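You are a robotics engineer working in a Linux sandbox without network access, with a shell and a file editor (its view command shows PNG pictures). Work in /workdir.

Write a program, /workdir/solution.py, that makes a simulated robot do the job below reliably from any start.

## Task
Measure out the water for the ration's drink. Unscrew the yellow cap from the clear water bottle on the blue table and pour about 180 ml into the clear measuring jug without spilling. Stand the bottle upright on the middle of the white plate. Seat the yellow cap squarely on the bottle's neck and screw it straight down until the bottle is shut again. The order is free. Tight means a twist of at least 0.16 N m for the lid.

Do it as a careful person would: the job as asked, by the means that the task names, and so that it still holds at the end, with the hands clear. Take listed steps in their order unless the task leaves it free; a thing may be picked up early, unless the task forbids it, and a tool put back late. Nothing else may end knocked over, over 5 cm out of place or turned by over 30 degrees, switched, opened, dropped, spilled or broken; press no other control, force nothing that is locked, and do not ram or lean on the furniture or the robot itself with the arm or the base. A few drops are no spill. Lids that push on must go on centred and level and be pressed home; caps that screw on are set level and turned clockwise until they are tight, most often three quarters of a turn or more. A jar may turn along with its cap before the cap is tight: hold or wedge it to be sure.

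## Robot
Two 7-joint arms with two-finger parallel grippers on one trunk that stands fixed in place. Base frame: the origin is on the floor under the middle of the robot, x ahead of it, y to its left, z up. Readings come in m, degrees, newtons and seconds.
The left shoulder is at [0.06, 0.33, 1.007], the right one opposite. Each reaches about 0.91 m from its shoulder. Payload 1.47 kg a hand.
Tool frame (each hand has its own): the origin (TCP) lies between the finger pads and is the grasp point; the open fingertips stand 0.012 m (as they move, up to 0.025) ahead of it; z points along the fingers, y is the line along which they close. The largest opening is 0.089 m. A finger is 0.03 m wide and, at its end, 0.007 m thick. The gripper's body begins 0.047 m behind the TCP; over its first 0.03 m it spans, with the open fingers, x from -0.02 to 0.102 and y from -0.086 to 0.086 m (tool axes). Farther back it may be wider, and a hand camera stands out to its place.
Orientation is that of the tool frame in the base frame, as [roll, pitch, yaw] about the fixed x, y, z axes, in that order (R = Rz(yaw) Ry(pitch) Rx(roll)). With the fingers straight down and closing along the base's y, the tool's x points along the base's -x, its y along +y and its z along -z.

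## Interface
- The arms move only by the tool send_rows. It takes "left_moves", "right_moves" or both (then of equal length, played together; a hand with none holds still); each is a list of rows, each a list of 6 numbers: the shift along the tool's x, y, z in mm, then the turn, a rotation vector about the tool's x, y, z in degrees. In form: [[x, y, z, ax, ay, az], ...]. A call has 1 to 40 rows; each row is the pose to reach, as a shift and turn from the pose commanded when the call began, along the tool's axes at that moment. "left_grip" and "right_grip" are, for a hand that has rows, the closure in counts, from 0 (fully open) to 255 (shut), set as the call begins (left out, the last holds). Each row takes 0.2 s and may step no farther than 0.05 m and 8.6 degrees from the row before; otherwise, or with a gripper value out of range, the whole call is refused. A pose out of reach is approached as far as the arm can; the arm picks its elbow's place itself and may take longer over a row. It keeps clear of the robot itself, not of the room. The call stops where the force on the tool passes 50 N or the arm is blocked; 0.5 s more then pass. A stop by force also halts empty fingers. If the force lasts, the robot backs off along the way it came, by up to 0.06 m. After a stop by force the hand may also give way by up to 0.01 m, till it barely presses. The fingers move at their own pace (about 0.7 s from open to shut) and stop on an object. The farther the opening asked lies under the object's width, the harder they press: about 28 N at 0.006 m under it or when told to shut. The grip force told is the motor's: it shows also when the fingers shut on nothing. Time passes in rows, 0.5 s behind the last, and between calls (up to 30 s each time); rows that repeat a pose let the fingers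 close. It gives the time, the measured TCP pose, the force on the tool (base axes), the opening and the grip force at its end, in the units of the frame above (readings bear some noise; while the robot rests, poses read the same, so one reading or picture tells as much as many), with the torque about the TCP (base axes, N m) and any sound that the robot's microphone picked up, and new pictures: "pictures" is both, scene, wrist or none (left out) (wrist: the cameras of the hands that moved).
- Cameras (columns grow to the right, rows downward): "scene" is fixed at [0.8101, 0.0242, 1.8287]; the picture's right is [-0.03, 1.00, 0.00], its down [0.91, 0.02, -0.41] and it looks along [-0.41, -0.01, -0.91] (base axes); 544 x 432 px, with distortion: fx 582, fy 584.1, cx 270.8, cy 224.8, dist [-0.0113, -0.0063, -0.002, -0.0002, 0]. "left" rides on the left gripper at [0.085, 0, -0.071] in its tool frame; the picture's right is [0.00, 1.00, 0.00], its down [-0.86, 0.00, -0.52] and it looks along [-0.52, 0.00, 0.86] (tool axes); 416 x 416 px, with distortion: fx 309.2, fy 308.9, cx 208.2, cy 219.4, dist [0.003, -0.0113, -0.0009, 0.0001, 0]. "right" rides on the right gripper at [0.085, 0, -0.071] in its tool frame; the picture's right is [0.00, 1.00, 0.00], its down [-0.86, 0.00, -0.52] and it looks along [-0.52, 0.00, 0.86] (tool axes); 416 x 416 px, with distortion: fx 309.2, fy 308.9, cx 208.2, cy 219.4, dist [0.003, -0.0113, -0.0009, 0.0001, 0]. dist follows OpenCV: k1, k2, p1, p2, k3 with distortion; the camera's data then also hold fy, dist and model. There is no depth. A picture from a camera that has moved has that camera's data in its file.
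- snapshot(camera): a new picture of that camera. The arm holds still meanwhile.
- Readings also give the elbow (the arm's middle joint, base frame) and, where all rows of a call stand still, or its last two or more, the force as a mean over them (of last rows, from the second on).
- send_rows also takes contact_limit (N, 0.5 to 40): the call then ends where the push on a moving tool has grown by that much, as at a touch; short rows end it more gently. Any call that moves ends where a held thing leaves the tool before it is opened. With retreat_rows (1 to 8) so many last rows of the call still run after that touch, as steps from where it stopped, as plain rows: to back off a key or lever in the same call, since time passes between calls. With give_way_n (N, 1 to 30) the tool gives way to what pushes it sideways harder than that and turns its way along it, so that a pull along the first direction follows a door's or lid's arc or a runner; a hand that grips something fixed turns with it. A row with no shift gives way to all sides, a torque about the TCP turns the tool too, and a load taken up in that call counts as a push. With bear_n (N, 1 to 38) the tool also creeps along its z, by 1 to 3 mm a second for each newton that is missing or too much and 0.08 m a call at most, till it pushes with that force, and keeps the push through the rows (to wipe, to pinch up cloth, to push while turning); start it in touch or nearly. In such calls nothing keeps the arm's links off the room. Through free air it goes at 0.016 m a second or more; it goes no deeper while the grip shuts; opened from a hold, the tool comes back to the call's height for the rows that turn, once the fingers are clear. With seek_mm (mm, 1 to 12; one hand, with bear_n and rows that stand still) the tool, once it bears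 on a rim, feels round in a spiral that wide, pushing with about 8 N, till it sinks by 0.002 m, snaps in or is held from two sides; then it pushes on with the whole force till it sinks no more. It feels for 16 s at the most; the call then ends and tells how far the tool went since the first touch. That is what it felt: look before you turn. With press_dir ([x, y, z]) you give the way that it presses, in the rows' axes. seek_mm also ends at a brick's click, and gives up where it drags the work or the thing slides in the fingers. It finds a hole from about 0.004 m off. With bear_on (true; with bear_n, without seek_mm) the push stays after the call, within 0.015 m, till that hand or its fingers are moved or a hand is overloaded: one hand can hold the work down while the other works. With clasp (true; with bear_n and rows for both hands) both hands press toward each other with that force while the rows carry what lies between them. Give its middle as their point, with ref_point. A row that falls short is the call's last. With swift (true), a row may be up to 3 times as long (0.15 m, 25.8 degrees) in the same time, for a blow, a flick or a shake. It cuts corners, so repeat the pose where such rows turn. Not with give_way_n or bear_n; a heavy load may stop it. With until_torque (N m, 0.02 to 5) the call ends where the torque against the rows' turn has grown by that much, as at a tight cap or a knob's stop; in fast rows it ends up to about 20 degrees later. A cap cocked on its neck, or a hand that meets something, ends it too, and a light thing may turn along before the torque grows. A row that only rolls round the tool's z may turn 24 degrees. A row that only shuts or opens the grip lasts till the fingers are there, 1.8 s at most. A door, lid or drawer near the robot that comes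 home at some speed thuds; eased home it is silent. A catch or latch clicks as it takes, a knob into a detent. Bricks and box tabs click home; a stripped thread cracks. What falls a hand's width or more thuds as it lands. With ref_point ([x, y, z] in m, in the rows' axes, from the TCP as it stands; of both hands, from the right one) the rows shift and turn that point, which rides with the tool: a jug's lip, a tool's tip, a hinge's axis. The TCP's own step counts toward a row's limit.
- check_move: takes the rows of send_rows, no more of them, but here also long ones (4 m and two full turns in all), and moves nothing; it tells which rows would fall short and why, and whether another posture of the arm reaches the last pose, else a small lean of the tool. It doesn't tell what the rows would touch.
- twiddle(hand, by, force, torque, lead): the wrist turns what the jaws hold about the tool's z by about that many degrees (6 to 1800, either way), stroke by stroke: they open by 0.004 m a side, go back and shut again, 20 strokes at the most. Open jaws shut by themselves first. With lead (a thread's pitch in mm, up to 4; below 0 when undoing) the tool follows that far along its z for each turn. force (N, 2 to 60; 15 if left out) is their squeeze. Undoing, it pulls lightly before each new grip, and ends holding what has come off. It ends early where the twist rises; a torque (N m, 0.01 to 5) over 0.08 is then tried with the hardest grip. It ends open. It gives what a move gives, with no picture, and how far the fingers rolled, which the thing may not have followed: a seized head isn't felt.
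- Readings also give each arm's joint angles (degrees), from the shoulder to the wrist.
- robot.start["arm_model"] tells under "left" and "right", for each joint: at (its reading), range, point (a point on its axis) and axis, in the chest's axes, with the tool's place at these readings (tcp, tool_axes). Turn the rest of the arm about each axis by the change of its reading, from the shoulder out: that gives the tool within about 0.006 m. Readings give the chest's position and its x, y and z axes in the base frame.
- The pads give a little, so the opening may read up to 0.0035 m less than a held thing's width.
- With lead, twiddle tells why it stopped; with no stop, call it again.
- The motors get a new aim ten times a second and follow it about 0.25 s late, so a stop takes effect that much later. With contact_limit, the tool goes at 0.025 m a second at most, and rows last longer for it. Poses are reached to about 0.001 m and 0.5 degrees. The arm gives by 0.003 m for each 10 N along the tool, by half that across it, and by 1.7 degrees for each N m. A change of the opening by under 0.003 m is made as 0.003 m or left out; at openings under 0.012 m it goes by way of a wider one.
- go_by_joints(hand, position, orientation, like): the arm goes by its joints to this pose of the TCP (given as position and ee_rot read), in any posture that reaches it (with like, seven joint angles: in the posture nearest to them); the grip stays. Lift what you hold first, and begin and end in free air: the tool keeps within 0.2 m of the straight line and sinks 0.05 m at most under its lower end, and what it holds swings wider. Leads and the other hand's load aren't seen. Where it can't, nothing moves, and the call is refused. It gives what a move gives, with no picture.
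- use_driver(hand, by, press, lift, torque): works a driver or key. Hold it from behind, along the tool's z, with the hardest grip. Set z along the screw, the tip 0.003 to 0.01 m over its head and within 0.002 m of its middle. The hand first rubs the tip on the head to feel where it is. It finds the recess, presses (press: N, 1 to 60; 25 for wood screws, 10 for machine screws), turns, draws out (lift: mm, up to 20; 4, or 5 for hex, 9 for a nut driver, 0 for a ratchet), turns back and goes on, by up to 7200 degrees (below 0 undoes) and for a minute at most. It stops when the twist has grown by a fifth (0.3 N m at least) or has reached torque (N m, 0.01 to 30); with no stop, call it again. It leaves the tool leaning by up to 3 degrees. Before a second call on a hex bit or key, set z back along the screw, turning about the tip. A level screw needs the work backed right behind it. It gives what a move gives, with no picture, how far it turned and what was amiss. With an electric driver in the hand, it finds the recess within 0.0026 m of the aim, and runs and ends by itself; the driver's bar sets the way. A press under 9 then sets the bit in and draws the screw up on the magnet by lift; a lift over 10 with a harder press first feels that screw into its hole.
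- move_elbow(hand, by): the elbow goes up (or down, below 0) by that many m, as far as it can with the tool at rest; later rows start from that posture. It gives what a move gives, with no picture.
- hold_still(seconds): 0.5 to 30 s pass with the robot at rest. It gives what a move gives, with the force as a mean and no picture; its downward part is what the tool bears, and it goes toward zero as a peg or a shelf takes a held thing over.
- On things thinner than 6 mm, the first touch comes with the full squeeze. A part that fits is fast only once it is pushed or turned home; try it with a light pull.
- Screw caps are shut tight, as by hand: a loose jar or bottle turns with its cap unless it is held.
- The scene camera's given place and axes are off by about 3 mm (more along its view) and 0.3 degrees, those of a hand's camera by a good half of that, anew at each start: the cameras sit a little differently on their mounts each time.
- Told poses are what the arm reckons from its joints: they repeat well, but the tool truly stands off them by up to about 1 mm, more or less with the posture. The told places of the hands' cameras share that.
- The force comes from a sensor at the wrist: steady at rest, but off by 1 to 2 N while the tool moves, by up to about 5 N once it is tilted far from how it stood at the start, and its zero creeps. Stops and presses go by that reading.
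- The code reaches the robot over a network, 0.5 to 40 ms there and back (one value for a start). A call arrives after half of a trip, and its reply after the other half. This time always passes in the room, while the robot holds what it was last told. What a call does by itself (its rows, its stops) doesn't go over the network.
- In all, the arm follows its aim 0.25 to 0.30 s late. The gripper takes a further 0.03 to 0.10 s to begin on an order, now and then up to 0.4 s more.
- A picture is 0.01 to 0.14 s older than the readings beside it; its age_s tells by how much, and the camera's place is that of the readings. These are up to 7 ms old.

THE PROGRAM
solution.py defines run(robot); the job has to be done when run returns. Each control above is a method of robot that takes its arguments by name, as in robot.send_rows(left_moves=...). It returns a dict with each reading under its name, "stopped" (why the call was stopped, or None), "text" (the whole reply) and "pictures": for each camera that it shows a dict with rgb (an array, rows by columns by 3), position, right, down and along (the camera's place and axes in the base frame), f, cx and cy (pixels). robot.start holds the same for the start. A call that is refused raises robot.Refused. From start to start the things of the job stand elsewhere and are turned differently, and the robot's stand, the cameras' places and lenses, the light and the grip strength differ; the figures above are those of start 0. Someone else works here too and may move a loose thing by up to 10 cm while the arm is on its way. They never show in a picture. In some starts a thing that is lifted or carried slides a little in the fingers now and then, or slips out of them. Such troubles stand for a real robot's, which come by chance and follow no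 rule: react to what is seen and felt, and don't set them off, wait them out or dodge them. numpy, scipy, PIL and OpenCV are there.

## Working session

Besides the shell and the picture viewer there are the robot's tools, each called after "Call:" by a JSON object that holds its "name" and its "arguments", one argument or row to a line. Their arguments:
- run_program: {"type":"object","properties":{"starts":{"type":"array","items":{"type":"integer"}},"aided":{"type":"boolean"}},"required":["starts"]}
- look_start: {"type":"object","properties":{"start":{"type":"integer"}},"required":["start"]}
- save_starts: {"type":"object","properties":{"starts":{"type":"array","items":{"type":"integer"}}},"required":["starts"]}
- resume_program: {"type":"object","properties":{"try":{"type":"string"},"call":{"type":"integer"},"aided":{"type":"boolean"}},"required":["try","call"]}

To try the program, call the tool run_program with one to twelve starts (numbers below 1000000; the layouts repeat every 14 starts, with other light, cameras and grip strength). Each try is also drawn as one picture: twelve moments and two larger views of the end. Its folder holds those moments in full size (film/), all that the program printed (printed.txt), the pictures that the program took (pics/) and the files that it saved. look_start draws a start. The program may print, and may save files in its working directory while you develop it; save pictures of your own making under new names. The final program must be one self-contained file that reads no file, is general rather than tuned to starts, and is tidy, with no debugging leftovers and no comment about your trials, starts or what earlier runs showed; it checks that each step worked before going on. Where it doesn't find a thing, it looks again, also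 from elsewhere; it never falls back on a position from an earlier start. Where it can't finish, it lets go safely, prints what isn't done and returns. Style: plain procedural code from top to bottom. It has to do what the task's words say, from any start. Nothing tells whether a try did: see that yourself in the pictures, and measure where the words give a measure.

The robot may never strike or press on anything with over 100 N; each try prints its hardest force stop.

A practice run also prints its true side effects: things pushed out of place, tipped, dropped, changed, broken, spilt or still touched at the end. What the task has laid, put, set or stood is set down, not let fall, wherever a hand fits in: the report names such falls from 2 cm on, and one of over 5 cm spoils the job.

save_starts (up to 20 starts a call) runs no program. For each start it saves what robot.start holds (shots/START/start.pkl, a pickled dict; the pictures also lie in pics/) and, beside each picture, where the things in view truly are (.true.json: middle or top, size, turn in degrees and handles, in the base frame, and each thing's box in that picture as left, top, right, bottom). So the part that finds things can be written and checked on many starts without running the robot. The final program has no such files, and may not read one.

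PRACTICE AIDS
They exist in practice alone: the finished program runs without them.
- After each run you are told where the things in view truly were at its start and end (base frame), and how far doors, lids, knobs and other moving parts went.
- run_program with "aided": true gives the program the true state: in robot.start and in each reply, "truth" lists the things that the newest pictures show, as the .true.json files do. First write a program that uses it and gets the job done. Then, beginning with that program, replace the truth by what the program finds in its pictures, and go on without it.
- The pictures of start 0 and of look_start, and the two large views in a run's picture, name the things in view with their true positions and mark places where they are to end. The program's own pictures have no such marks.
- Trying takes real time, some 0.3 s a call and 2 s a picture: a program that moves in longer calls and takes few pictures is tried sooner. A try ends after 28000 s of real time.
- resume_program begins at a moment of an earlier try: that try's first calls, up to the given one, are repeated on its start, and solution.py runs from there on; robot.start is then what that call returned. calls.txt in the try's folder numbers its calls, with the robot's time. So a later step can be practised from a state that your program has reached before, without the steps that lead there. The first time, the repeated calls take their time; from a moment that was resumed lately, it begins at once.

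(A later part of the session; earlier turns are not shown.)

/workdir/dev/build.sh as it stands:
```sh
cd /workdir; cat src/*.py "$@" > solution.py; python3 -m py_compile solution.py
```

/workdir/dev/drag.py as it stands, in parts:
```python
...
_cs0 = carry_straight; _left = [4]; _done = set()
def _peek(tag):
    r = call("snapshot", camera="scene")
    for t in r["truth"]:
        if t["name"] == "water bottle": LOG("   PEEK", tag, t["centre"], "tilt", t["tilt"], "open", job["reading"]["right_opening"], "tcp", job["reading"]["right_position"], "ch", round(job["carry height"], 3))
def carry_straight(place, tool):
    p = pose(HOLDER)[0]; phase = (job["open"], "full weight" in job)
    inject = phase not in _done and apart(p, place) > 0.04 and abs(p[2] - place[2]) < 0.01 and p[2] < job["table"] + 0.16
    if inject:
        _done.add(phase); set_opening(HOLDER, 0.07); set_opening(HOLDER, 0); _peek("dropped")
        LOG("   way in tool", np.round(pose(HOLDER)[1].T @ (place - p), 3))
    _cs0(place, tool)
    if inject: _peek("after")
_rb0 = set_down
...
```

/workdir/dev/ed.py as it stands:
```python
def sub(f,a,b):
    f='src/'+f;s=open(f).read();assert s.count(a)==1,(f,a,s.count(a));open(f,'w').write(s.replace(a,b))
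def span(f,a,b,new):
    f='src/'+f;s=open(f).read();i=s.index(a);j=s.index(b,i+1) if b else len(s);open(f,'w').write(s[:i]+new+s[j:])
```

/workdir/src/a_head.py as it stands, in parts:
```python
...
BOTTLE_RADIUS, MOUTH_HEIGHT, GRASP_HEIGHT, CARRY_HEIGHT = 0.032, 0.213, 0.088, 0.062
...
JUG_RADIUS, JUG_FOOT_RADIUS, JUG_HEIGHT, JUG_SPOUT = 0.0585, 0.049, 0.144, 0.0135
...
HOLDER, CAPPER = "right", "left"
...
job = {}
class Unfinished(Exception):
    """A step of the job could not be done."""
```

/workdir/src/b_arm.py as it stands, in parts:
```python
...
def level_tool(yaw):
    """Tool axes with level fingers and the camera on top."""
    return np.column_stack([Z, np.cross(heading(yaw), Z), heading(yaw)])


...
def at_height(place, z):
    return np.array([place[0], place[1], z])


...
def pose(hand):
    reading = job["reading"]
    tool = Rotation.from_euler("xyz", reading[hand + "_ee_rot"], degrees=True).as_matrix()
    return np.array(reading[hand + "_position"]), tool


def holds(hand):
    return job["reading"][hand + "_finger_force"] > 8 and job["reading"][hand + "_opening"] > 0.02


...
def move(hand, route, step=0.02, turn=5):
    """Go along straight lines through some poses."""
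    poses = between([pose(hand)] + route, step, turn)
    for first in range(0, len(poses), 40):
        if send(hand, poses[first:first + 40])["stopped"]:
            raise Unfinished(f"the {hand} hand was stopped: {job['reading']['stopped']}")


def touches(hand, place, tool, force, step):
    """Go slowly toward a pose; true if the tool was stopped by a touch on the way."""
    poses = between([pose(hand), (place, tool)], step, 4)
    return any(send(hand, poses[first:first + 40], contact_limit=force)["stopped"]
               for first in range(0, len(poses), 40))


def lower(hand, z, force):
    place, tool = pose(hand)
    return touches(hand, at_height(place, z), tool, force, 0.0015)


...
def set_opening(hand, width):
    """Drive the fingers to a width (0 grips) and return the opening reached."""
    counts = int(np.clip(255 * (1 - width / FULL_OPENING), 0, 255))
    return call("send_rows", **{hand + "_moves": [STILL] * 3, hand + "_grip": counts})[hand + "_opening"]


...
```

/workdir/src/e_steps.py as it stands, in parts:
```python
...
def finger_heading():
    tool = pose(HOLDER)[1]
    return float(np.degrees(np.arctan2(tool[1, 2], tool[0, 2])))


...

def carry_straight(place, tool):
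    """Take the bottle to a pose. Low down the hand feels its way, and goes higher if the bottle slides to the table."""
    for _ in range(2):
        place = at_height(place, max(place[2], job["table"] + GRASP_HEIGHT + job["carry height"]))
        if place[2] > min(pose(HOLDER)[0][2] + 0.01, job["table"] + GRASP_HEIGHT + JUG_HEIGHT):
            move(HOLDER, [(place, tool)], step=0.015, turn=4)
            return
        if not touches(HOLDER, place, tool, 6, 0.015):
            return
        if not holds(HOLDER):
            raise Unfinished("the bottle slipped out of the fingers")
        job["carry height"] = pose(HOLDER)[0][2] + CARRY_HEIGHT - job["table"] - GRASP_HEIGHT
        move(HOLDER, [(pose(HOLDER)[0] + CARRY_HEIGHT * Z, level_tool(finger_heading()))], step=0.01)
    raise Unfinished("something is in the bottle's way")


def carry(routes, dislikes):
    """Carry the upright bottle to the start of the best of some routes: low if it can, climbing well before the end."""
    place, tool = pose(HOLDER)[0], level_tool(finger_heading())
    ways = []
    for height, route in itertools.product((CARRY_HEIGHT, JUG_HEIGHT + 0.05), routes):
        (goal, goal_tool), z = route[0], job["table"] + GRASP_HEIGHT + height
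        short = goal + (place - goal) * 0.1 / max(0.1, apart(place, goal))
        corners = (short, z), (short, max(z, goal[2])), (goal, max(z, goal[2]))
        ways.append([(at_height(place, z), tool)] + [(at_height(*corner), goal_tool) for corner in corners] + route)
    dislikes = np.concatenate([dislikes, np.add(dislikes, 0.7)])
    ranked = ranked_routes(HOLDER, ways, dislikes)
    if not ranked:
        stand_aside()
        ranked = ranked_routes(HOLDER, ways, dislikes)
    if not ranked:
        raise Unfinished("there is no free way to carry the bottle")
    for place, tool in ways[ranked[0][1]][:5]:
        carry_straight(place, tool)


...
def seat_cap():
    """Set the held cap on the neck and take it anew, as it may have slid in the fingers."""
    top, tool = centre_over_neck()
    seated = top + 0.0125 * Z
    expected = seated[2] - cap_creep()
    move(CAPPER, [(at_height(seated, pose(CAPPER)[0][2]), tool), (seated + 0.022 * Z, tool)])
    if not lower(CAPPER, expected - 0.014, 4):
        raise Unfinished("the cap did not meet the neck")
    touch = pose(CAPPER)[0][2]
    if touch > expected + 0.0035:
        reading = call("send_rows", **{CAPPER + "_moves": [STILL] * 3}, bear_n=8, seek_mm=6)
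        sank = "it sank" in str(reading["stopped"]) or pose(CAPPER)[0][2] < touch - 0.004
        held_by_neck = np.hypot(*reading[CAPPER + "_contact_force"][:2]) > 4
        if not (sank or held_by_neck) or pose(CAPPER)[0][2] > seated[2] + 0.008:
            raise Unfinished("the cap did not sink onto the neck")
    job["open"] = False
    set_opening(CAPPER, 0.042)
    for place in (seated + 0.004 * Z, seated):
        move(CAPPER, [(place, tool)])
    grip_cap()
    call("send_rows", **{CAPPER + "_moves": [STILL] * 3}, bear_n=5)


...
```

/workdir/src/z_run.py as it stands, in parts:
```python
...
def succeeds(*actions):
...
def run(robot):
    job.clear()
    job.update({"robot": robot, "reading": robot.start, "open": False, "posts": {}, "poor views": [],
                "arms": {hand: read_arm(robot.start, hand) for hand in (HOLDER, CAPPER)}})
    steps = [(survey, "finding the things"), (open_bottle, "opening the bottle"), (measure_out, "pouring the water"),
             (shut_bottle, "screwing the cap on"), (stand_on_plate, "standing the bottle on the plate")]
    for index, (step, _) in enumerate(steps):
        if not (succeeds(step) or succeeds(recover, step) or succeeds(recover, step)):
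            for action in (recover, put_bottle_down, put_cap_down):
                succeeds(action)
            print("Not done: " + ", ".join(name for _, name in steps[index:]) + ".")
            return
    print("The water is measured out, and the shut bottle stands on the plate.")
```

Call:
{"name": "run_program", "arguments": {
  "starts": [1011,1014,1013,304,400,401,402,403],
  "aided": true
}}

```text
start 1011: the program ran to its end; ended at 415 s after 239 calls; force stops 0; side effects: none; picture: runs/048_start1011/film.png
truly, at the start (base frame, m): water bottle middle [0.729, -0.121, 0.856], turned 125.0 degrees; measuring jug middle [0.431, 0.252, 0.822], turned -119.0 degrees; side plate middle [0.787, -0.319, 0.76], turned -21.0 degrees
truly, at the end (base frame, m): water bottle middle [0.784, -0.318, 0.863], turned 106.0 degrees; measuring jug middle [0.431, 0.252, 0.822], turned -119.0 degrees; side plate middle [0.787, -0.319, 0.76], turned -21.0 degrees; lid middle [0.784, -0.318, 0.966], turned 29.0 degrees
truly, parts that move: dial turns from 0 (shut) to 355 (open) degrees: 0 at the start, 0 to 0 on the way, 0 at the end; kitchen scale tare button slides from 0 (shut) to 2 (open) mm: -0 at the start, -0 to -0 on the way, -0 at the end
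By the bottle's weight, the jug holds 183 ml.
The water is measured out, and the shut bottle stands on the plate.
calls 239 time 415.1

start 1014: the program ran to its end; ended at 423 s after 258 calls; force stops 0; side effects: none; picture: runs/048_start1014/film.png
truly, at the start (base frame, m): water bottle middle [0.402, -0.421, 0.856], turned 132.0 degrees; measuring jug middle [0.513, -0.041, 0.822], turned -38.0 degrees; side plate middle [0.319, -0.669, 0.76], turned 138.0 degrees; lid middle [0.402, -0.421, 0.96], turned 132.0 degrees
truly, at the end (base frame, m): water bottle middle [0.318, -0.664, 0.863], turned 102.0 degrees; measuring jug middle [0.513, -0.041, 0.822], turned -38.0 degrees; side plate middle [0.319, -0.669, 0.76], turned 138.0 degrees; lid middle [0.318, -0.664, 0.966], turned -121.0 degrees
truly, parts that move: dial turns from 0 (shut) to 355 (open) degrees: 0 at the start, 0 to 0 on the way, 0 at the end
By the bottle's weight, the jug holds 177 ml.
The water is measured out, and the shut bottle stands on the plate.
calls 258 time 422.4

start 1013: the program ran to its end; ended at 372 s after 226 calls; force stops 0; side effects: none; picture: runs/048_start1013/film.png
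truly, at the start (base frame, m): water bottle middle [0.559, -0.066, 0.856], turned 42.0 degrees; measuring jug middle [0.504, 0.232, 0.822], turned -165.0 degrees; side plate middle [0.842, -0.325, 0.76], turned 17.0 degrees; lid middle [0.559, -0.066, 0.96], turned 42.0 degrees
truly, at the end (base frame, m): water bottle middle [0.844, -0.325, 0.863], turned -15.0 degrees; measuring jug middle [0.504, 0.232, 0.822], turned -165.0 degrees; side plate middle [0.842, -0.325, 0.76], turned 17.0 degrees; lid middle [0.844, -0.325, 0.966], turned 115.0 degrees
truly, parts that move: dial turns from 0 (shut) to 355 (open) degrees: 0 at the start, 0 to 0 on the way, 0 at the end
By the bottle's weight, the jug holds 183 ml.
The water is measured out, and the shut bottle stands on the plate.
calls 226 time 372.0

start 304: the program ran to its end; ended at 441 s after 252 calls; force stops 0; side effects: none; picture: runs/048_start304/film.png
truly, at the start (base frame, m): water bottle middle [0.571, 0.083, 0.856], turned -153.0 degrees; measuring jug middle [0.477, 0.4, 0.822], turned -41.0 degrees; side plate middle [0.774, -0.299, 0.76], turned -44.0 degrees; lid middle [0.571, 0.083, 0.96], turned -153.0 degrees
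truly, at the end (base frame, m): water bottle middle [0.779, -0.305, 0.863], turned 176.0 degrees; measuring jug middle [0.477, 0.4, 0.822], turned -41.0 degrees; side plate middle [0.774, -0.299, 0.76], turned -44.0 degrees; lid middle [0.779, -0.305, 0.966], turned 124.0 degrees
truly, parts that move: dial turns from 0 (shut) to 355 (open) degrees: 0 at the start, 0 to 0 on the way, 0 at the end; kitchen scale tare button slides from 0 (shut) to 2 (open) mm: -0 at the start, -0 to -0 on the way, -0 at the end
By the bottle's weight, the jug holds 176 ml.
The water is measured out, and the shut bottle stands on the plate.
calls 252 time 440.9

start 400: the program ran to its end; ended at 381 s after 228 calls; force stops 0; side effects: none; picture: runs/048_start400/film.png
truly, at the start (base frame, m): water bottle middle [0.536, -0.078, 0.856], turned -88.0 degrees; measuring jug middle [0.51, 0.283, 0.822], turned -36.0 degrees; side plate middle [0.721, -0.277, 0.76], turned -102.0 degrees; lid middle [0.536, -0.078, 0.96], turned -88.0 degrees
truly, at the end (base frame, m): water bottle middle [0.719, -0.277, 0.863], turned -130.0 degrees; measuring jug middle [0.51, 0.283, 0.822], turned -36.0 degrees; side plate middle [0.721, -0.277, 0.76], turned -102.0 degrees; lid middle [0.719, -0.277, 0.966], turned -16.0 degrees
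truly, parts that move: dial turns from 0 (shut) to 355 (open) degrees: 0 at the start, 0 to 0 on the way, 0 at the end; kitchen scale tare button slides from 0 (shut) to 2 (open) mm: -0 at the start, -0 to -0 on the way, -0 at the end
By the bottle's weight, the jug holds 177 ml.
The water is measured out, and the shut bottle stands on the plate.
calls 228 time 380.7

start 401: the program ran to its end; ended at 348 s after 210 calls; force stops 0; side effects: none; picture: runs/048_start401/film.png
truly, at the start (base frame, m): water bottle middle [0.54, 0.056, 0.856], turned -178.0 degrees; measuring jug middle [0.521, 0.264, 0.822], turned 81.0 degrees; side plate middle [0.641, -0.18, 0.76], turned 45.0 degrees; lid middle [0.54, 0.056, 0.96], turned -178.0 degrees
truly, at the end (base frame, m): water bottle middle [0.643, -0.178, 0.863], turned 153.0 degrees; measuring jug middle [0.521, 0.264, 0.822], turned 81.0 degrees; side plate middle [0.641, -0.18, 0.76], turned 45.0 degrees; lid middle [0.643, -0.178, 0.966], turned -51.0 degrees
truly, parts that move: dial turns from 0 (shut) to 355 (open) degrees: 0 at the start, 0 to 0 on the way, 0 at the end; kitchen scale tare button slides from 0 (shut) to 2 (open) mm: -0 at the start, -0 to -0 on the way, -0 at the end
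By the bottle's weight, the jug holds 184 ml.
The water is measured out, and the shut bottle stands on the plate.
calls 210 time 348.3

start 402: the program ran to its end; ended at 435 s after 249 calls; force stops 0; side effects: none; picture: runs/048_start402/film.png
truly, at the start (base frame, m): water bottle middle [0.571, 0.083, 0.856], turned -153.0 degrees; measuring jug middle [0.477, 0.4, 0.822], turned -41.0 degrees; side plate middle [0.774, -0.299, 0.76], turned -43.0 degrees; lid middle [0.571, 0.083, 0.96], turned -153.0 degrees
truly, at the end (base frame, m): water bottle middle [0.773, -0.3, 0.863], turned 178.0 degrees; measuring jug middle [0.477, 0.4, 0.822], turned -41.0 degrees; side plate middle [0.774, -0.299, 0.76], turned -44.0 degrees; lid middle [0.773, -0.3, 0.966], turned 126.0 degrees; dial middle [0.622, 0.41, 0.798], turned to 0.0 degrees (shut 0.0, open 355.0); pouch stand middle [0.778, 0.297, 0.8], turned 135.0 degrees; kitchen timer middle [0.622, 0.41, 0.767], turned -45.0 degrees
truly, parts that move: dial turns from 0 (shut) to 355 (open) degrees: 0 at the start, 0 to 0 on the way, 0 at the end; kitchen scale tare button slides from 0 (shut) to 2 (open) mm: -0 at the start, -0 to -0 on the way, -0 at the end
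By the bottle's weight, the jug holds 182 ml.
The water is measured out, and the shut bottle stands on the plate.
calls 249 time 435.3

start 403: the program ran to its end; ended at 378 s after 210 calls; force stops 0; side effects: none; picture: runs/048_start403/film.png
truly, at the start (base frame, m): water bottle middle [0.518, -0.005, 0.856], turned -7.0 degrees; measuring jug middle [0.391, 0.284, 0.822], turned -134.0 degrees; side plate middle [0.664, -0.213, 0.76], turned -18.0 degrees; lid middle [0.518, -0.005, 0.96], turned -7.0 degrees
truly, at the end (base frame, m): water bottle middle [0.658, -0.215, 0.863], turned -63.0 degrees; measuring jug middle [0.391, 0.284, 0.822], turned -134.0 degrees; side plate middle [0.664, -0.213, 0.76], turned -18.0 degrees; lid middle [0.658, -0.215, 0.966], turned 64.0 degrees
truly, parts that move: dial turns from 0 (shut) to 355 (open) degrees: 0 at the start, 0 to 0 on the way, 0 at the end
By the bottle's weight, the jug holds 182 ml.
The water is measured out, and the shut bottle stands on the plate.
calls 210 time 377.7
```

```bash
cd /workdir; for d in runs/048_*; do echo "== $d"; grep -E "inhand|STOP|cap_creep|find_mouth|MOVE|REFUSED|Trouble" $d/log.txt | grep -vE "twiddle|\] 0.0 None" | sed -E 's/stopped in row ([0-9]+) \((left|right) hand\): /r\1 /; s/, or is held.*one//; s/send_rows //; s/~ true //' | cut -c1-125; done
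```

```text
== runs/048_start1011
   call 33 right t 48.1 STOP r5 touch  [0.5857, 0.0223, 0.8365] [0.3, 0.4, -0.2] [-0.15, -0.04, 0.05] 0.0589 None
    water bottle inhand [20. -0. -0. -0.] call 44
    lid inhand [ 0. -1. 17. -0.] call 101
    water bottle inhand [14. -0. -1. -0.] call 110
find_mouth 111 from jug [-25.  -4.  -0.] -
   call 145 right t 234.6 STOP r39 touch  [0.5917, 0.0277, 0.8465] [0.3, 0.3, 0.2] [-0.19, -0.06, 0.04] 0.0589 None
    water bottle inhand [19. -0. -1.  0.] call 188
cap_creep 190-191 t 288.4 0.0034
   call 193 left t 294.7 STOP r17 touch  [0.5946, 0.033, 0.9805] [-0.4, -0.1, 0.3] [0.05, 0.04, -0.01] 0.0316 None
    water bottle inhand [14.  0. -2.  1.] call 232
   call 235 right t 409.8 STOP r3 touch  [0.7846, -0.3185, 0.849] [0.6, 0.3, 0.8] [-0.1, -0.07, 0.01] 0.0589 None
== runs/048_start1013
   call 33 right t 41.4 STOP r4 touch  [0.5382, -0.0431, 0.8404] [-3.3, 0.5, -2.4] [0.29, -0.12, -0.45] 0.0603 None
    water bottle inhand [17.  0.  3. -0.] call 44
    lid inhand [ 0.  0. 14.  0.] call 91
    water bottle inhand [17. -0.  0.  0.] call 99
find_mouth 100 from jug [-13.  -2.   1.] -
   call 135 right t 211.7 STOP r3 touch  [0.545, -0.0328, 0.8397] [-1.6, 0.9, -1.8] [0.31, 0.01, -0.22] 0.06 None
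    water bottle inhand [19.  0.  2.  0.] call 176
    lid inhand [-0.  0. 10. -0.] call 178
cap_creep 178-179 t 262.0 0.0069
   call 181 left t 268.4 STOP r21 touch  [0.544, -0.0294, 0.9736] [-0.2, 0.4, 0.3] [-0.06, 0.05, -0.01] 0.0309 None
    water bottle inhand [15. -0. -2.  2.] call 219
   call 222 right t 366.8 STOP r4 touch  [0.8435, -0.3251, 0.8479] [-5.1, 0.7, -1.9] [0.17, -0.29, -0.48] 0.0588 None
== runs/048_start1014
   call 39 right t 54.2 STOP r4 touch  [0.3017, -0.2383, 0.8369] [-0.1, -0.7, 0.3] [-0.06, -0.01, -0.07] 0.0588 None
    water bottle inhand [20.  0. -1.  0.] call 50
    lid inhand [ 0. -0. 16.  0.] call 107
    water bottle inhand [ 7. -1. -2.  4.] call 113
    water bottle inhand [ 7. -1. -2.  0.] call 115
find_mouth 130 from jug [-27.  -4. -10.] -
   call 163 right t 251.7 STOP r35 touch  [0.3041, -0.2342, 0.8501] [-0.2, -0.4, 0.4] [-0.04, -0.01, -0.04] 0.0588 None
    water bottle inhand [18. -0.  1.  0.] call 206
cap_creep 208-209 t 308.3 0.0025
   call 211 left t 314.2 STOP r18 touch  [0.3065, -0.2242, 0.9788] [-0.4, 0.3, 0.9] [0.08, -0.2, -0.01] 0.0312 None
   call 254 right t 416.9 STOP r3 touch  [0.3167, -0.6647, 0.8439] [-0.2, -1.0, 0.7] [-0.04, 0.06, 0.12] 0.0588 None
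== runs/048_start304
    water bottle inhand [18.  1. -1. -0.] call 32
    water bottle inhand [19.  0. -5. -0.] call 87
    lid inhand [ 1. -0. 13.  0.] call 87
   call 89 right t 134.9 STOP r2 touch  [0.5644, 0.0986, 0.9019] [1.8, 0.4, 2.5] [0.22, 0.08, 0.31] 0.0572 None
    water bottle inhand [-44.   1.  -3.   3.] call 95
    water bottle inhand [-50.   3.  -3.  -5.] call 98
find_mouth 99 from jug [-87. -14.  -8.] -
   call 106 right t 183.8 STOP r40 touch  [0.573, 0.089, 0.9095] [2.5, -0.2, -1.2] [0.17, -0.07, 0.35] 0.0518 None
    water bottle inhand [18.  1.  1. -0.] call 116
find_mouth 127 from jug [-10.  -2.   2.] -
   call 161 right t 274.7 STOP r40 touch  [0.5763, 0.0871, 0.8442] [2.2, -0.7, -0.7] [0.1, -0.06, 0.36] 0.0587 None
    water bottle inhand [18.  0. -1. -0.] call 202
cap_creep 204-205 t 329.1 0.005
   call 207 left t 335.4 STOP r21 touch  [0.5791, 0.0916, 0.976] [-0.7, -0.3, -0.2] [-0.07, 0.03, 0.0] 0.031 None
   call 248 right t 435.0 STOP r6 touch  [0.7782, -0.3046, 0.8439] [1.8, -0.5, -0.4] [0.1, -0.11, 0.26] 0.0587 None
== runs/048_start400
    water bottle inhand [18.  0.  1. -0.] call 30
    lid inhand [-1. -0. 16. -0.] call 87
find_mouth 108 from jug [-22.  -3.  -3.] -
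   call 143 right t 222.0 STOP r3 touch  [0.5344, -0.0725, 0.8404] [-1.6, -0.4, 0.3] [0.03, 0.01, -0.25] 0.0588 None
    water bottle inhand [18.  0. -0. -1.] call 186
    lid inhand [ 1.  0. 11.  1.] call 186
cap_creep 188-189 t 274.9 0.0021
   call 191 left t 281.6 STOP r22 touch  [0.5339, -0.0695, 0.9737] [0.5, 0.1, 0.0] [0.07, -0.01, -0.01] 0.0308 None
   call 224 right t 375.4 STOP r4 touch  [0.7183, -0.2783, 0.8438] [0.7, -1.6, 0.1] [0.04, 0.03, 0.3] 0.0588 None
== runs/048_start401
    water bottle inhand [20.  1. -1. -0.] call 30
    lid inhand [ 0.  0. 17.  0.] call 77
find_mouth 86 from jug [-14.  -2.  -2.] -
   call 121 right t 186.2 STOP r5 touch  [0.5401, 0.0611, 0.8382] [0.2, 0.6, 0.0] [0.03, -0.04, -0.03] 0.0604 None
    water bottle inhand [19.  0.  1. -0.] call 162
cap_creep 164-165 t 239.0 
   call 167 left t 244.7 STOP r17 touch  [0.5404, 0.063, 0.9805] [-0.3, -0.1, 0.5] [0.05, -0.06, 0.02] 0.0314 None
   call 206 right t 342.8 STOP r5 touch  [0.6421, -0.1789, 0.8444] [-0.7, 0.4, -0.1] [0.04, -0.06, -0.12] 0.0601 None
== runs/048_start402
    water bottle inhand [18.  0.  2. -0.] call 33
    lid inhand [-0.  0. 11.  1.] call 88
    water bottle inhand [-12.   0.  -3.  -0.] call 94
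find_mouth 98 from jug [-49.  -6.  -8.] -
   call 105 right t 176.2 STOP r24 touch  [0.5722, 0.0884, 0.8679] [0.2, 0.2, -0.7] [0.05, -0.02, 0.0] 0.0588 None
    water bottle inhand [17. -0.  6.  0.] call 115
    water bottle inhand [ 9. -0.  2.  0.] call 124
find_mouth 126 from jug [-24.  -3.  -4.] -
   call 159 right t 264.8 STOP r37 touch  [0.5699, 0.0822, 0.8481] [-0.2, -0.1, 0.2] [0.02, 0.0, -0.03] 0.0588 None
    water bottle inhand [19. -1.  4. -0.] call 200
cap_creep 202-203 t 317.2 0.0081
   call 205 left t 323.1 STOP r17 touch  [0.576, 0.0932, 0.9809] [-0.4, -0.3, 1.2] [0.06, 0.0, -0.01] 0.0309 None
   call 206 left t 333.3 STOP r3 it sank and bears again
    water bottle inhand [14. -0. -2.  1.] call 242
   call 245 right t 430.0 STOP r3 touch  [0.7745, -0.2987, 0.8534] [0.1, -0.2, 0.3] [0.04, -0.01, 0.01] 0.0588 None
== runs/048_start403
    water bottle inhand [20.  0. -1.  0.] call 31
    water bottle inhand [21. -0. -3.  0.] call 80
    lid inhand [ 1.  0. 16. -0.] call 80
find_mouth 89 from jug [-14.  -2.  -3.] -
   call 124 right t 196.6 STOP r5 touch  [0.5197, -0.0004, 0.836] [3.2, 3.1, 0.3] [0.02, -0.02, 0.53] 0.0598 None
    water bottle inhand [19.  0. -2. -0.] call 167
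cap_creep 169-170 t 251.4 0.0039
   call 172 left t 257.8 STOP r17 touch  [0.5188, -0.0022, 0.9792] [0.8, 0.3, 0.8] [0.07, 0.01, -0.01] 0.0313 None
   call 206 right t 372.1 STOP r12 touch  [0.6577, -0.2154, 0.8432] [2.0, 2.0, -0.3] [0.08, -0.06, -0.05] 0.0588 None
```

```bash
cd /workdir && python3 - <<'E'
exec(open('dev/ed.py').read())
span('e_steps.py','def carry_straight(place, tool):','def carry(routes, dislikes):','''def carry_straight(place, tool):
    """Take the bottle to a pose. Low down the hand feels its way; after a touch the bottle is carried higher."""
    place = at_height(place, max(place[2], job["table"] + GRASP_HEIGHT + job["carry height"]))
    if place[2] > min(pose(HOLDER)[0][2] + 0.01, job["table"] + GRASP_HEIGHT + JUG_HEIGHT):
        move(HOLDER, [(place, tool)], step=0.015, turn=4)
    elif touches(HOLDER, place, tool, 6, 0.015):
        if holds(HOLDER):
            move(HOLDER, [(pose(HOLDER)[0] + CARRY_HEIGHT * Z, level_tool(finger_heading()))], step=0.01)
            job["carry height"] = pose(HOLDER)[0][2] - job["table"] - GRASP_HEIGHT
        raise Unfinished("the bottle slid in the fingers or touched something")


''')
sub('z_run.py','if not (succeeds(step) or succeeds(recover, step) or succeeds(recover, step)):','if not (succeeds(step) or any(succeeds(recover, step) for _ in range(3))):')
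E
python3 - <<'E'
s=open('/workdir/dev/drag.py').read()
s=s.replace("    _cs0(place, tool)\n    if inject: _peek(\"after\")","    try: _cs0(place, tool)\n    finally:\n        if inject: _peek(\"after\")")
s=s.replace("set_opening(HOLDER, 0.07); set_opening(HOLDER, 0); _peek","lower(HOLDER, job['table'] + 0.05, 3); _h = pose(HOLDER); set_opening(HOLDER, 0.08); move(HOLDER, [(p, _h[1])]); set_opening(HOLDER, 0); move(HOLDER, [(p - 0.001 * Z, _h[1])]); _peek")
open('/workdir/dev/drag.py','w').write(s)
E
cat dev/drag.py; sh dev/build.sh dev/log.py dev/drag.py
```

```text
# ======== the bottle slides to the table in low carries (development only)
_cs0 = carry_straight; _left = [4]; _done = set()
def _peek(tag):
    r = call("snapshot", camera="scene")
    for t in r["truth"]:
        if t["name"] == "water bottle": LOG("   PEEK", tag, t["centre"], "tilt", t["tilt"], "open", job["reading"]["right_opening"], "tcp", job["reading"]["right_position"], "ch", round(job["carry height"], 3))
def carry_straight(place, tool):
    p = pose(HOLDER)[0]; phase = (job["open"], "full weight" in job)
    inject = phase not in _done and apart(p, place) > 0.04 and abs(p[2] - place[2]) < 0.01 and p[2] < job["table"] + 0.16
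    if inject:
        _done.add(phase); lower(HOLDER, job['table'] + 0.05, 3); _h = pose(HOLDER); set_opening(HOLDER, 0.08); move(HOLDER, [(p, _h[1])]); set_opening(HOLDER, 0); move(HOLDER, [(p - 0.001 * Z, _h[1])]); _peek("dropped")
        LOG("   way in tool", np.round(pose(HOLDER)[1].T @ (place - p), 3))
    try: _cs0(place, tool)
    finally:
        if inject: _peek("after")
_rb0 = set_down
def set_down(z, n):
    _rb0(z, n); _peek("set down")
```

Call:
{"name": "run_program", "arguments": {
  "starts": [404,406],
  "aided": true
}}

```text
start 404: the program ran to its end; ended at 451 s after 296 calls; force stops 0; side effects: none; picture: runs/049_start404/film.png
truly, at the start (base frame, m): water bottle middle [0.559, 0.013, 0.856], turned 20.0 degrees; measuring jug middle [0.507, 0.247, 0.822], turned 36.0 degrees; side plate middle [0.722, -0.235, 0.76], turned 47.0 degrees; lid middle [0.559, 0.013, 0.96], turned 20.0 degrees
truly, at the end (base frame, m): water bottle middle [0.723, -0.234, 0.863], turned -37.0 degrees; measuring jug middle [0.507, 0.247, 0.822], turned 37.0 degrees; side plate middle [0.722, -0.235, 0.76], turned 47.0 degrees; lid middle [0.723, -0.234, 0.966], turned -62.0 degrees
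truly, parts that move: dial turns from 0 (shut) to 355 (open) degrees: 0 at the start, 0 to 0 on the way, 0 at the end
Trouble: the bottle slid in the fingers or touched something.
By the bottle's weight, the jug holds 181 ml.
Trouble: the bottle slid in the fingers or touched something.
The water is measured out, and the shut bottle stands on the plate.
calls 296 time 451.0

start 406: the program ran to its end; ended at 354 s after 224 calls; force stops 0; side effects: none; picture: runs/049_start406/film.png
truly, at the start (base frame, m): water bottle middle [0.52, -0.004, 0.856], turned 85.0 degrees; measuring jug middle [0.545, 0.195, 0.822], turned -82.0 degrees; side plate middle [0.644, -0.185, 0.76], turned -137.0 degrees; lid middle [0.52, -0.004, 0.96], turned 85.0 degrees
truly, at the end (base frame, m): water bottle middle [0.642, -0.183, 0.863], turned 48.0 degrees; measuring jug middle [0.545, 0.195, 0.822], turned -82.0 degrees; side plate middle [0.644, -0.185, 0.76], turned -137.0 degrees; lid middle [0.642, -0.183, 0.966], turned -128.0 degrees
truly, parts that move: dial turns from 0 (shut) to 355 (open) degrees: 0 at the start, 0 to 0 on the way, 0 at the end; kitchen scale tare button slides from 0 (shut) to 2 (open) mm: -0 at the start, -0 to -0 on the way, -0 at the end
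By the bottle's weight, the jug holds 181 ml.
Trouble: the bottle slid in the fingers or touched something.
The water is measured out, and the shut bottle stands on the plate.
calls 224 time 354.0
```

```bash
cd /workdir && for d in runs/049_*; do echo "== $d"; grep -E "PEEK|way in|right t.*STOP|MOVE|REFUSED|Trouble|recover" $d/log.txt | sed -E 's/stopped in row ([0-9]+) \((left|right) hand\): /r\1 /; s/send_rows //' | cut -c1-135; done; sh dev/build.sh dev/log.py
```

```text
== runs/049_start404
   call 80 right t 126.8 STOP r4 touch  [0.5578, 0.0203, 0.8381] [-2.1, 0.3, -0.4] [-0.04, -0.02, -0.33] 0.0598 None
   PEEK dropped [0.559, 0.018, 0.857] tilt 0 open 0.0598 tcp [0.5585, 0.0201, 0.8986] ch 0.062
   way in tool [ 0.001 -0.126  0.091]
   call 86 right t 133.2 STOP r2 touch  [0.5488, 0.0285, 0.8987] [-3.8, 0.7, 1.8] [0.04, 0.08, -0.34] 0.0595 None
   PEEK after [0.55, 0.026, 0.918] tilt 0 open 0.0595 tcp [0.5495, 0.0278, 0.9599] ch 0.123
  PRINT 88 Trouble: the bottle slid in the fingers or touched something.
recover 88-90 t 137.2 
   call 97 right t 152.1 STOP r3 touch  [0.5582, 0.0197, 0.8993] [-2.4, 0.0, -0.4] [-0.06, -0.04, -0.34] 0.0595 None
   PEEK set down [0.558, 0.017, 0.856] tilt 0 open 0.0887 tcp [0.5396, -0.0484, 0.8984] ch 0.123
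   call 190 right t 276.9 STOP r4 touch  [0.5575, 0.0219, 0.8382] [-2.2, -0.1, 0.4] [-0.09, -0.04, -0.31] 0.0595 None
   PEEK set down [0.558, 0.019, 0.856] tilt 0 open 0.0887 tcp [0.5633, -0.0485, 0.8987] ch 0.062
   call 262 right t 397.6 STOP r4 touch  [0.5564, 0.0225, 0.8376] [-2.4, 0.4, 0.5] [-0.1, -0.03, -0.35] 0.0588 None
   PEEK dropped [0.557, 0.023, 0.857] tilt 0 open 0.0585 tcp [0.5564, 0.0232, 0.8986] ch 0.062
   way in tool [ 0.001  0.097 -0.184]
   call 268 right t 404.2 STOP r2 touch  [0.5627, 0.0114, 0.8985] [-2.0, -0.7, 1.9] [-0.15, -0.04, -0.34] 0.0585 None
   PEEK after [0.563, 0.012, 0.918] tilt 0 open 0.0585 tcp [0.5622, 0.012, 0.9593] ch 0.122
  PRINT 270 Trouble: the bottle slid in the fingers or touched something.
recover 270-273 t 409.6 
   call 291 right t 445.1 STOP r40 touch  [0.722, -0.2333, 0.9046] [-2.6, 0.5, 1.6] [-0.14, 0.21, -0.26] 0.0585 None
   PEEK set down [0.723, -0.234, 0.863] tilt 0 open 0.0884 tcp [0.6043, -0.3258, 0.9154] ch 0.122
== runs/049_start406
   call 120 right t 182.6 STOP r3 touch  [0.5183, 0.0028, 0.8395] [-0.3, -0.5, -0.3] [0.02, -0.02, -0.05] 0.0605 None
   PEEK set down [0.517, 0.002, 0.856] tilt 0 open 0.0888 tcp [0.5129, -0.0673, 0.8997] ch 0.062
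   call 190 right t 304.1 STOP r5 touch  [0.5157, 0.0062, 0.8375] [-0.6, -0.6, -0.4] [0.09, -0.02, -0.11] 0.0605 None
   PEEK dropped [0.516, 0.007, 0.857] tilt 0 open 0.06 tcp [0.5165, 0.0064, 0.8998] ch 0.062
   way in tool [-0.     0.081 -0.103]
   call 196 right t 310.9 STOP r3 touch  [0.5282, -0.0106, 0.8998] [0.0, -1.6, 2.3] [0.05, -0.07, -0.08] 0.06 None
   PEEK after [0.526, -0.01, 0.917] tilt 0 open 0.06 tcp [0.527, -0.0104, 0.9604] ch 0.123
  PRINT 198 Trouble: the bottle slid in the fingers or touched something.
recover 198-201 t 316.3 
   call 219 right t 348.4 STOP r39 touch  [0.6434, -0.1839, 0.9062] [0.0, -0.6, -0.7] [0.05, -0.1, 0.04] 0.06 None
   PEEK set down [0.642, -0.183, 0.863] tilt 0 open 0.0888 tcp [0.5343, -0.2874, 0.9155] ch 0.123
```

Call:
{"name": "run_program", "arguments": {
  "starts": [407,408,409,410,411,412,413,419,420,423,425,426],
  "aided": true
}}

```text
start 407: the program ran to its end; ended at 393 s after 225 calls; force stops 0; side effects: none; picture: runs/050_start407/film.png
truly, at the start (base frame, m): water bottle middle [0.359, -0.219, 0.856], turned -111.0 degrees; measuring jug middle [0.509, -0.004, 0.822], turned 15.0 degrees; side plate middle [0.33, -0.627, 0.76], turned 132.0 degrees; lid middle [0.359, -0.219, 0.96], turned -111.0 degrees
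truly, at the end (base frame, m): water bottle middle [0.332, -0.627, 0.863], turned -153.0 degrees; measuring jug middle [0.509, -0.004, 0.822], turned 15.0 degrees; side plate middle [0.33, -0.627, 0.76], turned 132.0 degrees; lid middle [0.332, -0.627, 0.966], turned -4.0 degrees
truly, parts that move: dial turns from 0 (shut) to 355 (open) degrees: 0 at the start, 0 to 0 on the way, 0 at the end; kitchen scale tare button slides from 0 (shut) to 2 (open) mm: -0 at the start, -0 to -0 on the way, -0 at the end
By the bottle's weight, the jug holds 178 ml.
The water is measured out, and the shut bottle stands on the plate.
calls 225 time 393.2

start 408: the program ran to its end; ended at 389 s after 221 calls; force stops 0; side effects: none; picture: runs/050_start408/film.png
truly, at the start (base frame, m): water bottle middle [0.443, -0.014, 0.856], turned -136.0 degrees; measuring jug middle [0.425, 0.318, 0.822], turned -84.0 degrees; side plate middle [0.749, -0.243, 0.76], turned 143.0 degrees; lid middle [0.443, -0.014, 0.96], turned -136.0 degrees
truly, at the end (base frame, m): water bottle middle [0.75, -0.245, 0.863], turned -159.0 degrees; measuring jug middle [0.425, 0.318, 0.822], turned -84.0 degrees; side plate middle [0.749, -0.243, 0.76], turned 143.0 degrees; lid middle [0.75, -0.245, 0.966], turned 142.0 degrees
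truly, parts that move: dial turns from 0 (shut) to 355 (open) degrees: 0 at the start, 0 to 0 on the way, 0 at the end; kitchen scale tare button slides from 0 (shut) to 2 (open) mm: -0 at the start, -0 to -0 on the way, -0 at the end
By the bottle's weight, the jug holds 179 ml.
The water is measured out, and the shut bottle stands on the plate.
calls 221 time 388.4

start 409: the program ran to its end; ended at 411 s after 246 calls; force stops 0; side effects: none; picture: runs/050_start409/film.png
truly, at the start (base frame, m): water bottle middle [0.729, -0.121, 0.856], turned 125.0 degrees; measuring jug middle [0.431, 0.252, 0.822], turned -119.0 degrees; side plate middle [0.787, -0.319, 0.76], turned -21.0 degrees
truly, at the end (base frame, m): water bottle middle [0.785, -0.32, 0.863], turned 106.0 degrees; measuring jug middle [0.431, 0.252, 0.822], turned -119.0 degrees; side plate middle [0.787, -0.319, 0.76], turned -21.0 degrees; lid middle [0.785, -0.32, 0.966], turned -113.0 degrees
truly, parts that move: dial turns from 0 (shut) to 355 (open) degrees: 0 at the start, 0 to 0 on the way, 0 at the end; kitchen scale tare button slides from 0 (shut) to 2 (open) mm: -0 at the start, -0 to -0 on the way, -0 at the end
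By the bottle's weight, the jug holds 182 ml.
The water is measured out, and the shut bottle stands on the plate.
calls 246 time 410.6

start 410: the program ran to its end; ended at 370 s after 223 calls; force stops 0; side effects: none; picture: runs/050_start410/film.png
truly, at the start (base frame, m): water bottle middle [0.59, 0.045, 0.856], turned -149.0 degrees; measuring jug middle [0.434, 0.315, 0.822], turned -11.0 degrees; side plate middle [0.735, -0.231, 0.76], turned -131.0 degrees; lid middle [0.59, 0.045, 0.96], turned -149.0 degrees
truly, at the end (base frame, m): water bottle middle [0.732, -0.227, 0.863], turned 174.0 degrees; measuring jug middle [0.434, 0.315, 0.822], turned -11.0 degrees; side plate middle [0.735, -0.231, 0.76], turned -131.0 degrees; lid middle [0.732, -0.227, 0.966], turned 126.0 degrees
truly, parts that move: dial turns from 0 (shut) to 355 (open) degrees: 0 at the start, 0 to 0 on the way, 0 at the end; kitchen scale tare button slides from 0 (shut) to 2 (open) mm: -0 at the start, -0 to -0 on the way, -0 at the end
By the bottle's weight, the jug holds 186 ml.
The water is measured out, and the shut bottle stands on the plate.
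calls 223 time 369.7

start 411: the program ran to its end; ended at 397 s after 228 calls; force stops 0; side effects: none; picture: runs/050_start411/film.png
truly, at the start (base frame, m): water bottle middle [0.559, -0.066, 0.856], turned 42.0 degrees; measuring jug middle [0.504, 0.232, 0.822], turned -165.0 degrees; side plate middle [0.842, -0.325, 0.76], turned 17.0 degrees; lid middle [0.559, -0.066, 0.96], turned 42.0 degrees
truly, at the end (base frame, m): water bottle middle [0.842, -0.323, 0.863], turned -15.0 degrees; measuring jug middle [0.504, 0.232, 0.822], turned -165.0 degrees; side plate middle [0.842, -0.325, 0.76], turned 17.0 degrees; lid middle [0.842, -0.323, 0.966], turned 112.0 degrees
truly, parts that move: dial turns from 0 (shut) to 355 (open) degrees: 0 at the start, 0 to 0 on the way, 0 at the end
By the bottle's weight, the jug holds 180 ml.
The water is measured out, and the shut bottle stands on the plate.
calls 228 time 396.6

start 412: the program ran to its end; ended at 442 s after 261 calls; force stops 0; side effects: none; picture: runs/050_start412/film.png
truly, at the start (base frame, m): water bottle middle [0.402, -0.421, 0.856], turned 132.0 degrees; measuring jug middle [0.513, -0.041, 0.822], turned -38.0 degrees; side plate middle [0.319, -0.669, 0.76], turned 138.0 degrees; lid middle [0.402, -0.421, 0.96], turned 132.0 degrees
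truly, at the end (base frame, m): water bottle middle [0.319, -0.669, 0.863], turned 112.0 degrees; measuring jug middle [0.513, -0.041, 0.822], turned -38.0 degrees; side plate middle [0.319, -0.669, 0.76], turned 138.0 degrees; lid middle [0.319, -0.669, 0.966], turned -91.0 degrees
truly, parts that move: dial turns from 0 (shut) to 355 (open) degrees: 0 at the start, 0 to 0 on the way, 0 at the end; kitchen scale tare button slides from 0 (shut) to 2 (open) mm: -0 at the start, -0 to -0 on the way, -0 at the end
By the bottle's weight, the jug holds 176 ml.
The water is measured out, and the shut bottle stands on the plate.
calls 261 time 441.6

start 413: the program ran to its end; ended at 338 s after 209 calls; force stops 0; side effects: none; picture: runs/050_start413/film.png
truly, at the start (base frame, m): water bottle middle [0.619, 0.048, 0.856], turned -159.0 degrees; measuring jug middle [0.536, 0.292, 0.822], turned -137.0 degrees; side plate middle [0.763, -0.189, 0.76], turned 128.0 degrees; lid middle [0.619, 0.048, 0.96], turned -159.0 degrees
truly, at the end (base frame, m): water bottle middle [0.766, -0.187, 0.863], turned 176.0 degrees; measuring jug middle [0.536, 0.292, 0.822], turned -137.0 degrees; side plate middle [0.763, -0.189, 0.76], turned 128.0 degrees; lid middle [0.766, -0.187, 0.966], turned 6.0 degrees
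truly, parts that move: dial turns from 0 (shut) to 355 (open) degrees: 0 at the start, 0 to 0 on the way, 0 at the end; kitchen scale tare button slides from 0 (shut) to 2 (open) mm: -0 at the start, -0 to -0 on the way, -0 at the end
By the bottle's weight, the jug holds 184 ml.
The water is measured out, and the shut bottle stands on the plate.
calls 209 time 337.8

start 419: the program ran to its end; ended at 515 s after 351 calls; force stops 0; side effects: none; picture: runs/050_start419/film.png
truly, at the start (base frame, m): water bottle middle [0.517, -0.12, 0.856], turned -94.0 degrees; measuring jug middle [0.618, 0.09, 0.822], turned 42.0 degrees; side plate middle [0.66, -0.233, 0.76], turned -136.0 degrees; lid middle [0.517, -0.12, 0.96], turned -94.0 degrees
truly, at the end (base frame, m): water bottle middle [0.662, -0.236, 0.863], turned -96.0 degrees; measuring jug middle [0.618, 0.09, 0.822], turned 42.0 degrees; side plate middle [0.66, -0.233, 0.76], turned -136.0 degrees; lid middle [0.662, -0.236, 0.966], turned 51.0 degrees
truly, parts that move: dial turns from 0 (shut) to 355 (open) degrees: 0 at the start, 0 to 0 on the way, 0 at the end; kitchen scale tare button slides from 0 (shut) to 2 (open) mm: -0 at the start, -0 to -0 on the way, -0 at the end
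Trouble: the bottle's mouth is not seen.
By the bottle's weight, the jug holds 175 ml.
The water is measured out, and the shut bottle stands on the plate.
calls 351 time 515.2

start 420: the program ran to its end; ended at 323 s after 202 calls; force stops 0; side effects: none; picture: runs/050_start420/film.png
truly, at the start (base frame, m): water bottle middle [0.52, -0.004, 0.856], turned 85.0 degrees; measuring jug middle [0.545, 0.195, 0.822], turned -82.0 degrees; side plate middle [0.644, -0.185, 0.76], turned -137.0 degrees; lid middle [0.52, -0.004, 0.96], turned 85.0 degrees
truly, at the end (base frame, m): water bottle middle [0.643, -0.184, 0.863], turned 29.0 degrees; measuring jug middle [0.545, 0.195, 0.822], turned -82.0 degrees; side plate middle [0.644, -0.185, 0.76], turned -137.0 degrees; lid middle [0.643, -0.184, 0.966], turned -136.0 degrees
truly, parts that move: dial turns from 0 (shut) to 355 (open) degrees: 0 at the start, 0 to 0 on the way, 0 at the end; kitchen scale tare button slides from 0 (shut) to 2 (open) mm: -0 at the start, -0 to -0 on the way, -0 at the end
By the bottle's weight, the jug holds 178 ml.
The water is measured out, and the shut bottle stands on the plate.
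calls 202 time 323.0

start 423: the program ran to its end; ended at 413 s after 240 calls; force stops 0; side effects: none; picture: runs/050_start423/film.png
truly, at the start (base frame, m): water bottle middle [0.729, -0.121, 0.856], turned 125.0 degrees; measuring jug middle [0.431, 0.252, 0.822], turned -119.0 degrees; side plate middle [0.787, -0.319, 0.76], turned -21.0 degrees
truly, at the end (base frame, m): water bottle middle [0.783, -0.316, 0.863], turned 106.0 degrees; measuring jug middle [0.431, 0.252, 0.822], turned -119.0 degrees; side plate middle [0.787, -0.319, 0.76], turned -21.0 degrees; lid middle [0.783, -0.316, 0.966], turned 20.0 degrees
truly, parts that move: dial turns from 0 (shut) to 355 (open) degrees: 0 at the start, 0 to 0 on the way, 0 at the end; kitchen scale tare button slides from 0 (shut) to 2 (open) mm: -0 at the start, -0 to -0 on the way, -0 at the end
By the bottle's weight, the jug holds 182 ml.
The water is measured out, and the shut bottle stands on the plate.
calls 240 time 412.6

start 425: the program ran to its end; ended at 394 s after 223 calls; force stops 0; side effects: none; picture: runs/050_start425/film.png
truly, at the start (base frame, m): water bottle middle [0.559, -0.066, 0.856], turned 42.0 degrees; measuring jug middle [0.504, 0.232, 0.822], turned -165.0 degrees; side plate middle [0.842, -0.325, 0.76], turned 17.0 degrees; lid middle [0.559, -0.066, 0.96], turned 42.0 degrees
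truly, at the end (base frame, m): water bottle middle [0.844, -0.328, 0.863], turned -15.0 degrees; measuring jug middle [0.504, 0.232, 0.822], turned -165.0 degrees; side plate middle [0.842, -0.325, 0.76], turned 17.0 degrees; lid middle [0.844, -0.328, 0.966], turned 116.0 degrees
truly, parts that move: dial turns from 0 (shut) to 355 (open) degrees: 0 at the start, 0 to 0 on the way, 0 at the end
By the bottle's weight, the jug holds 179 ml.
The water is measured out, and the shut bottle stands on the plate.
calls 223 time 394.0

start 426: the program ran to its end; ended at 427 s after 247 calls; force stops 0; side effects: none; picture: runs/050_start426/film.png
truly, at the start (base frame, m): water bottle middle [0.402, -0.421, 0.856], turned 132.0 degrees; measuring jug middle [0.513, -0.041, 0.822], turned -38.0 degrees; side plate middle [0.319, -0.669, 0.76], turned 138.0 degrees; lid middle [0.402, -0.421, 0.96], turned 132.0 degrees; dial middle [0.68, -0.1, 0.798], turned to 0.0 degrees (shut 0.0, open 355.0); kitchen timer middle [0.68, -0.1, 0.767], turned -90.0 degrees
truly, at the end (base frame, m): water bottle middle [0.317, -0.666, 0.863], turned 112.0 degrees; measuring jug middle [0.513, -0.041, 0.822], turned -38.0 degrees; side plate middle [0.319, -0.669, 0.76], turned 138.0 degrees; lid middle [0.317, -0.666, 0.966], turned 28.0 degrees
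truly, parts that move: dial turns from 0 (shut) to 355 (open) degrees: 0 at the start, 0 to 0 on the way, 0 at the end; kitchen scale tare button slides from 0 (shut) to 2 (open) mm: -0 at the start, -0 to -0 on the way, -0 at the end
By the bottle's weight, the jug holds 180 ml.
The water is measured out, and the shut bottle stands on the plate.
calls 247 time 427.2
```

```bash
cd /workdir; ls; ls runs | tail -20; wc -l src/*.py; cat dev/build.sh
```

```text
__pycache__
dev
pics
runs
shots
solution.py
src
start0
048_start1014
048_start304
048_start400
048_start401
048_start402
048_start403
049_start404
049_start406
050_start407
050_start408
050_start409
050_start410
050_start411
050_start412
050_start413
050_start419
050_start420
050_start423
050_start425
050_start426
   58 src/a_head.py
  292 src/b_arm.py
  149 src/c_sight.py
  216 src/d_track.py
  414 src/e_steps.py
   61 src/z_run.py
 1190 total
cd /workdir; cat src/*.py "$@" > solution.py; python3 -m py_compile solution.py
```

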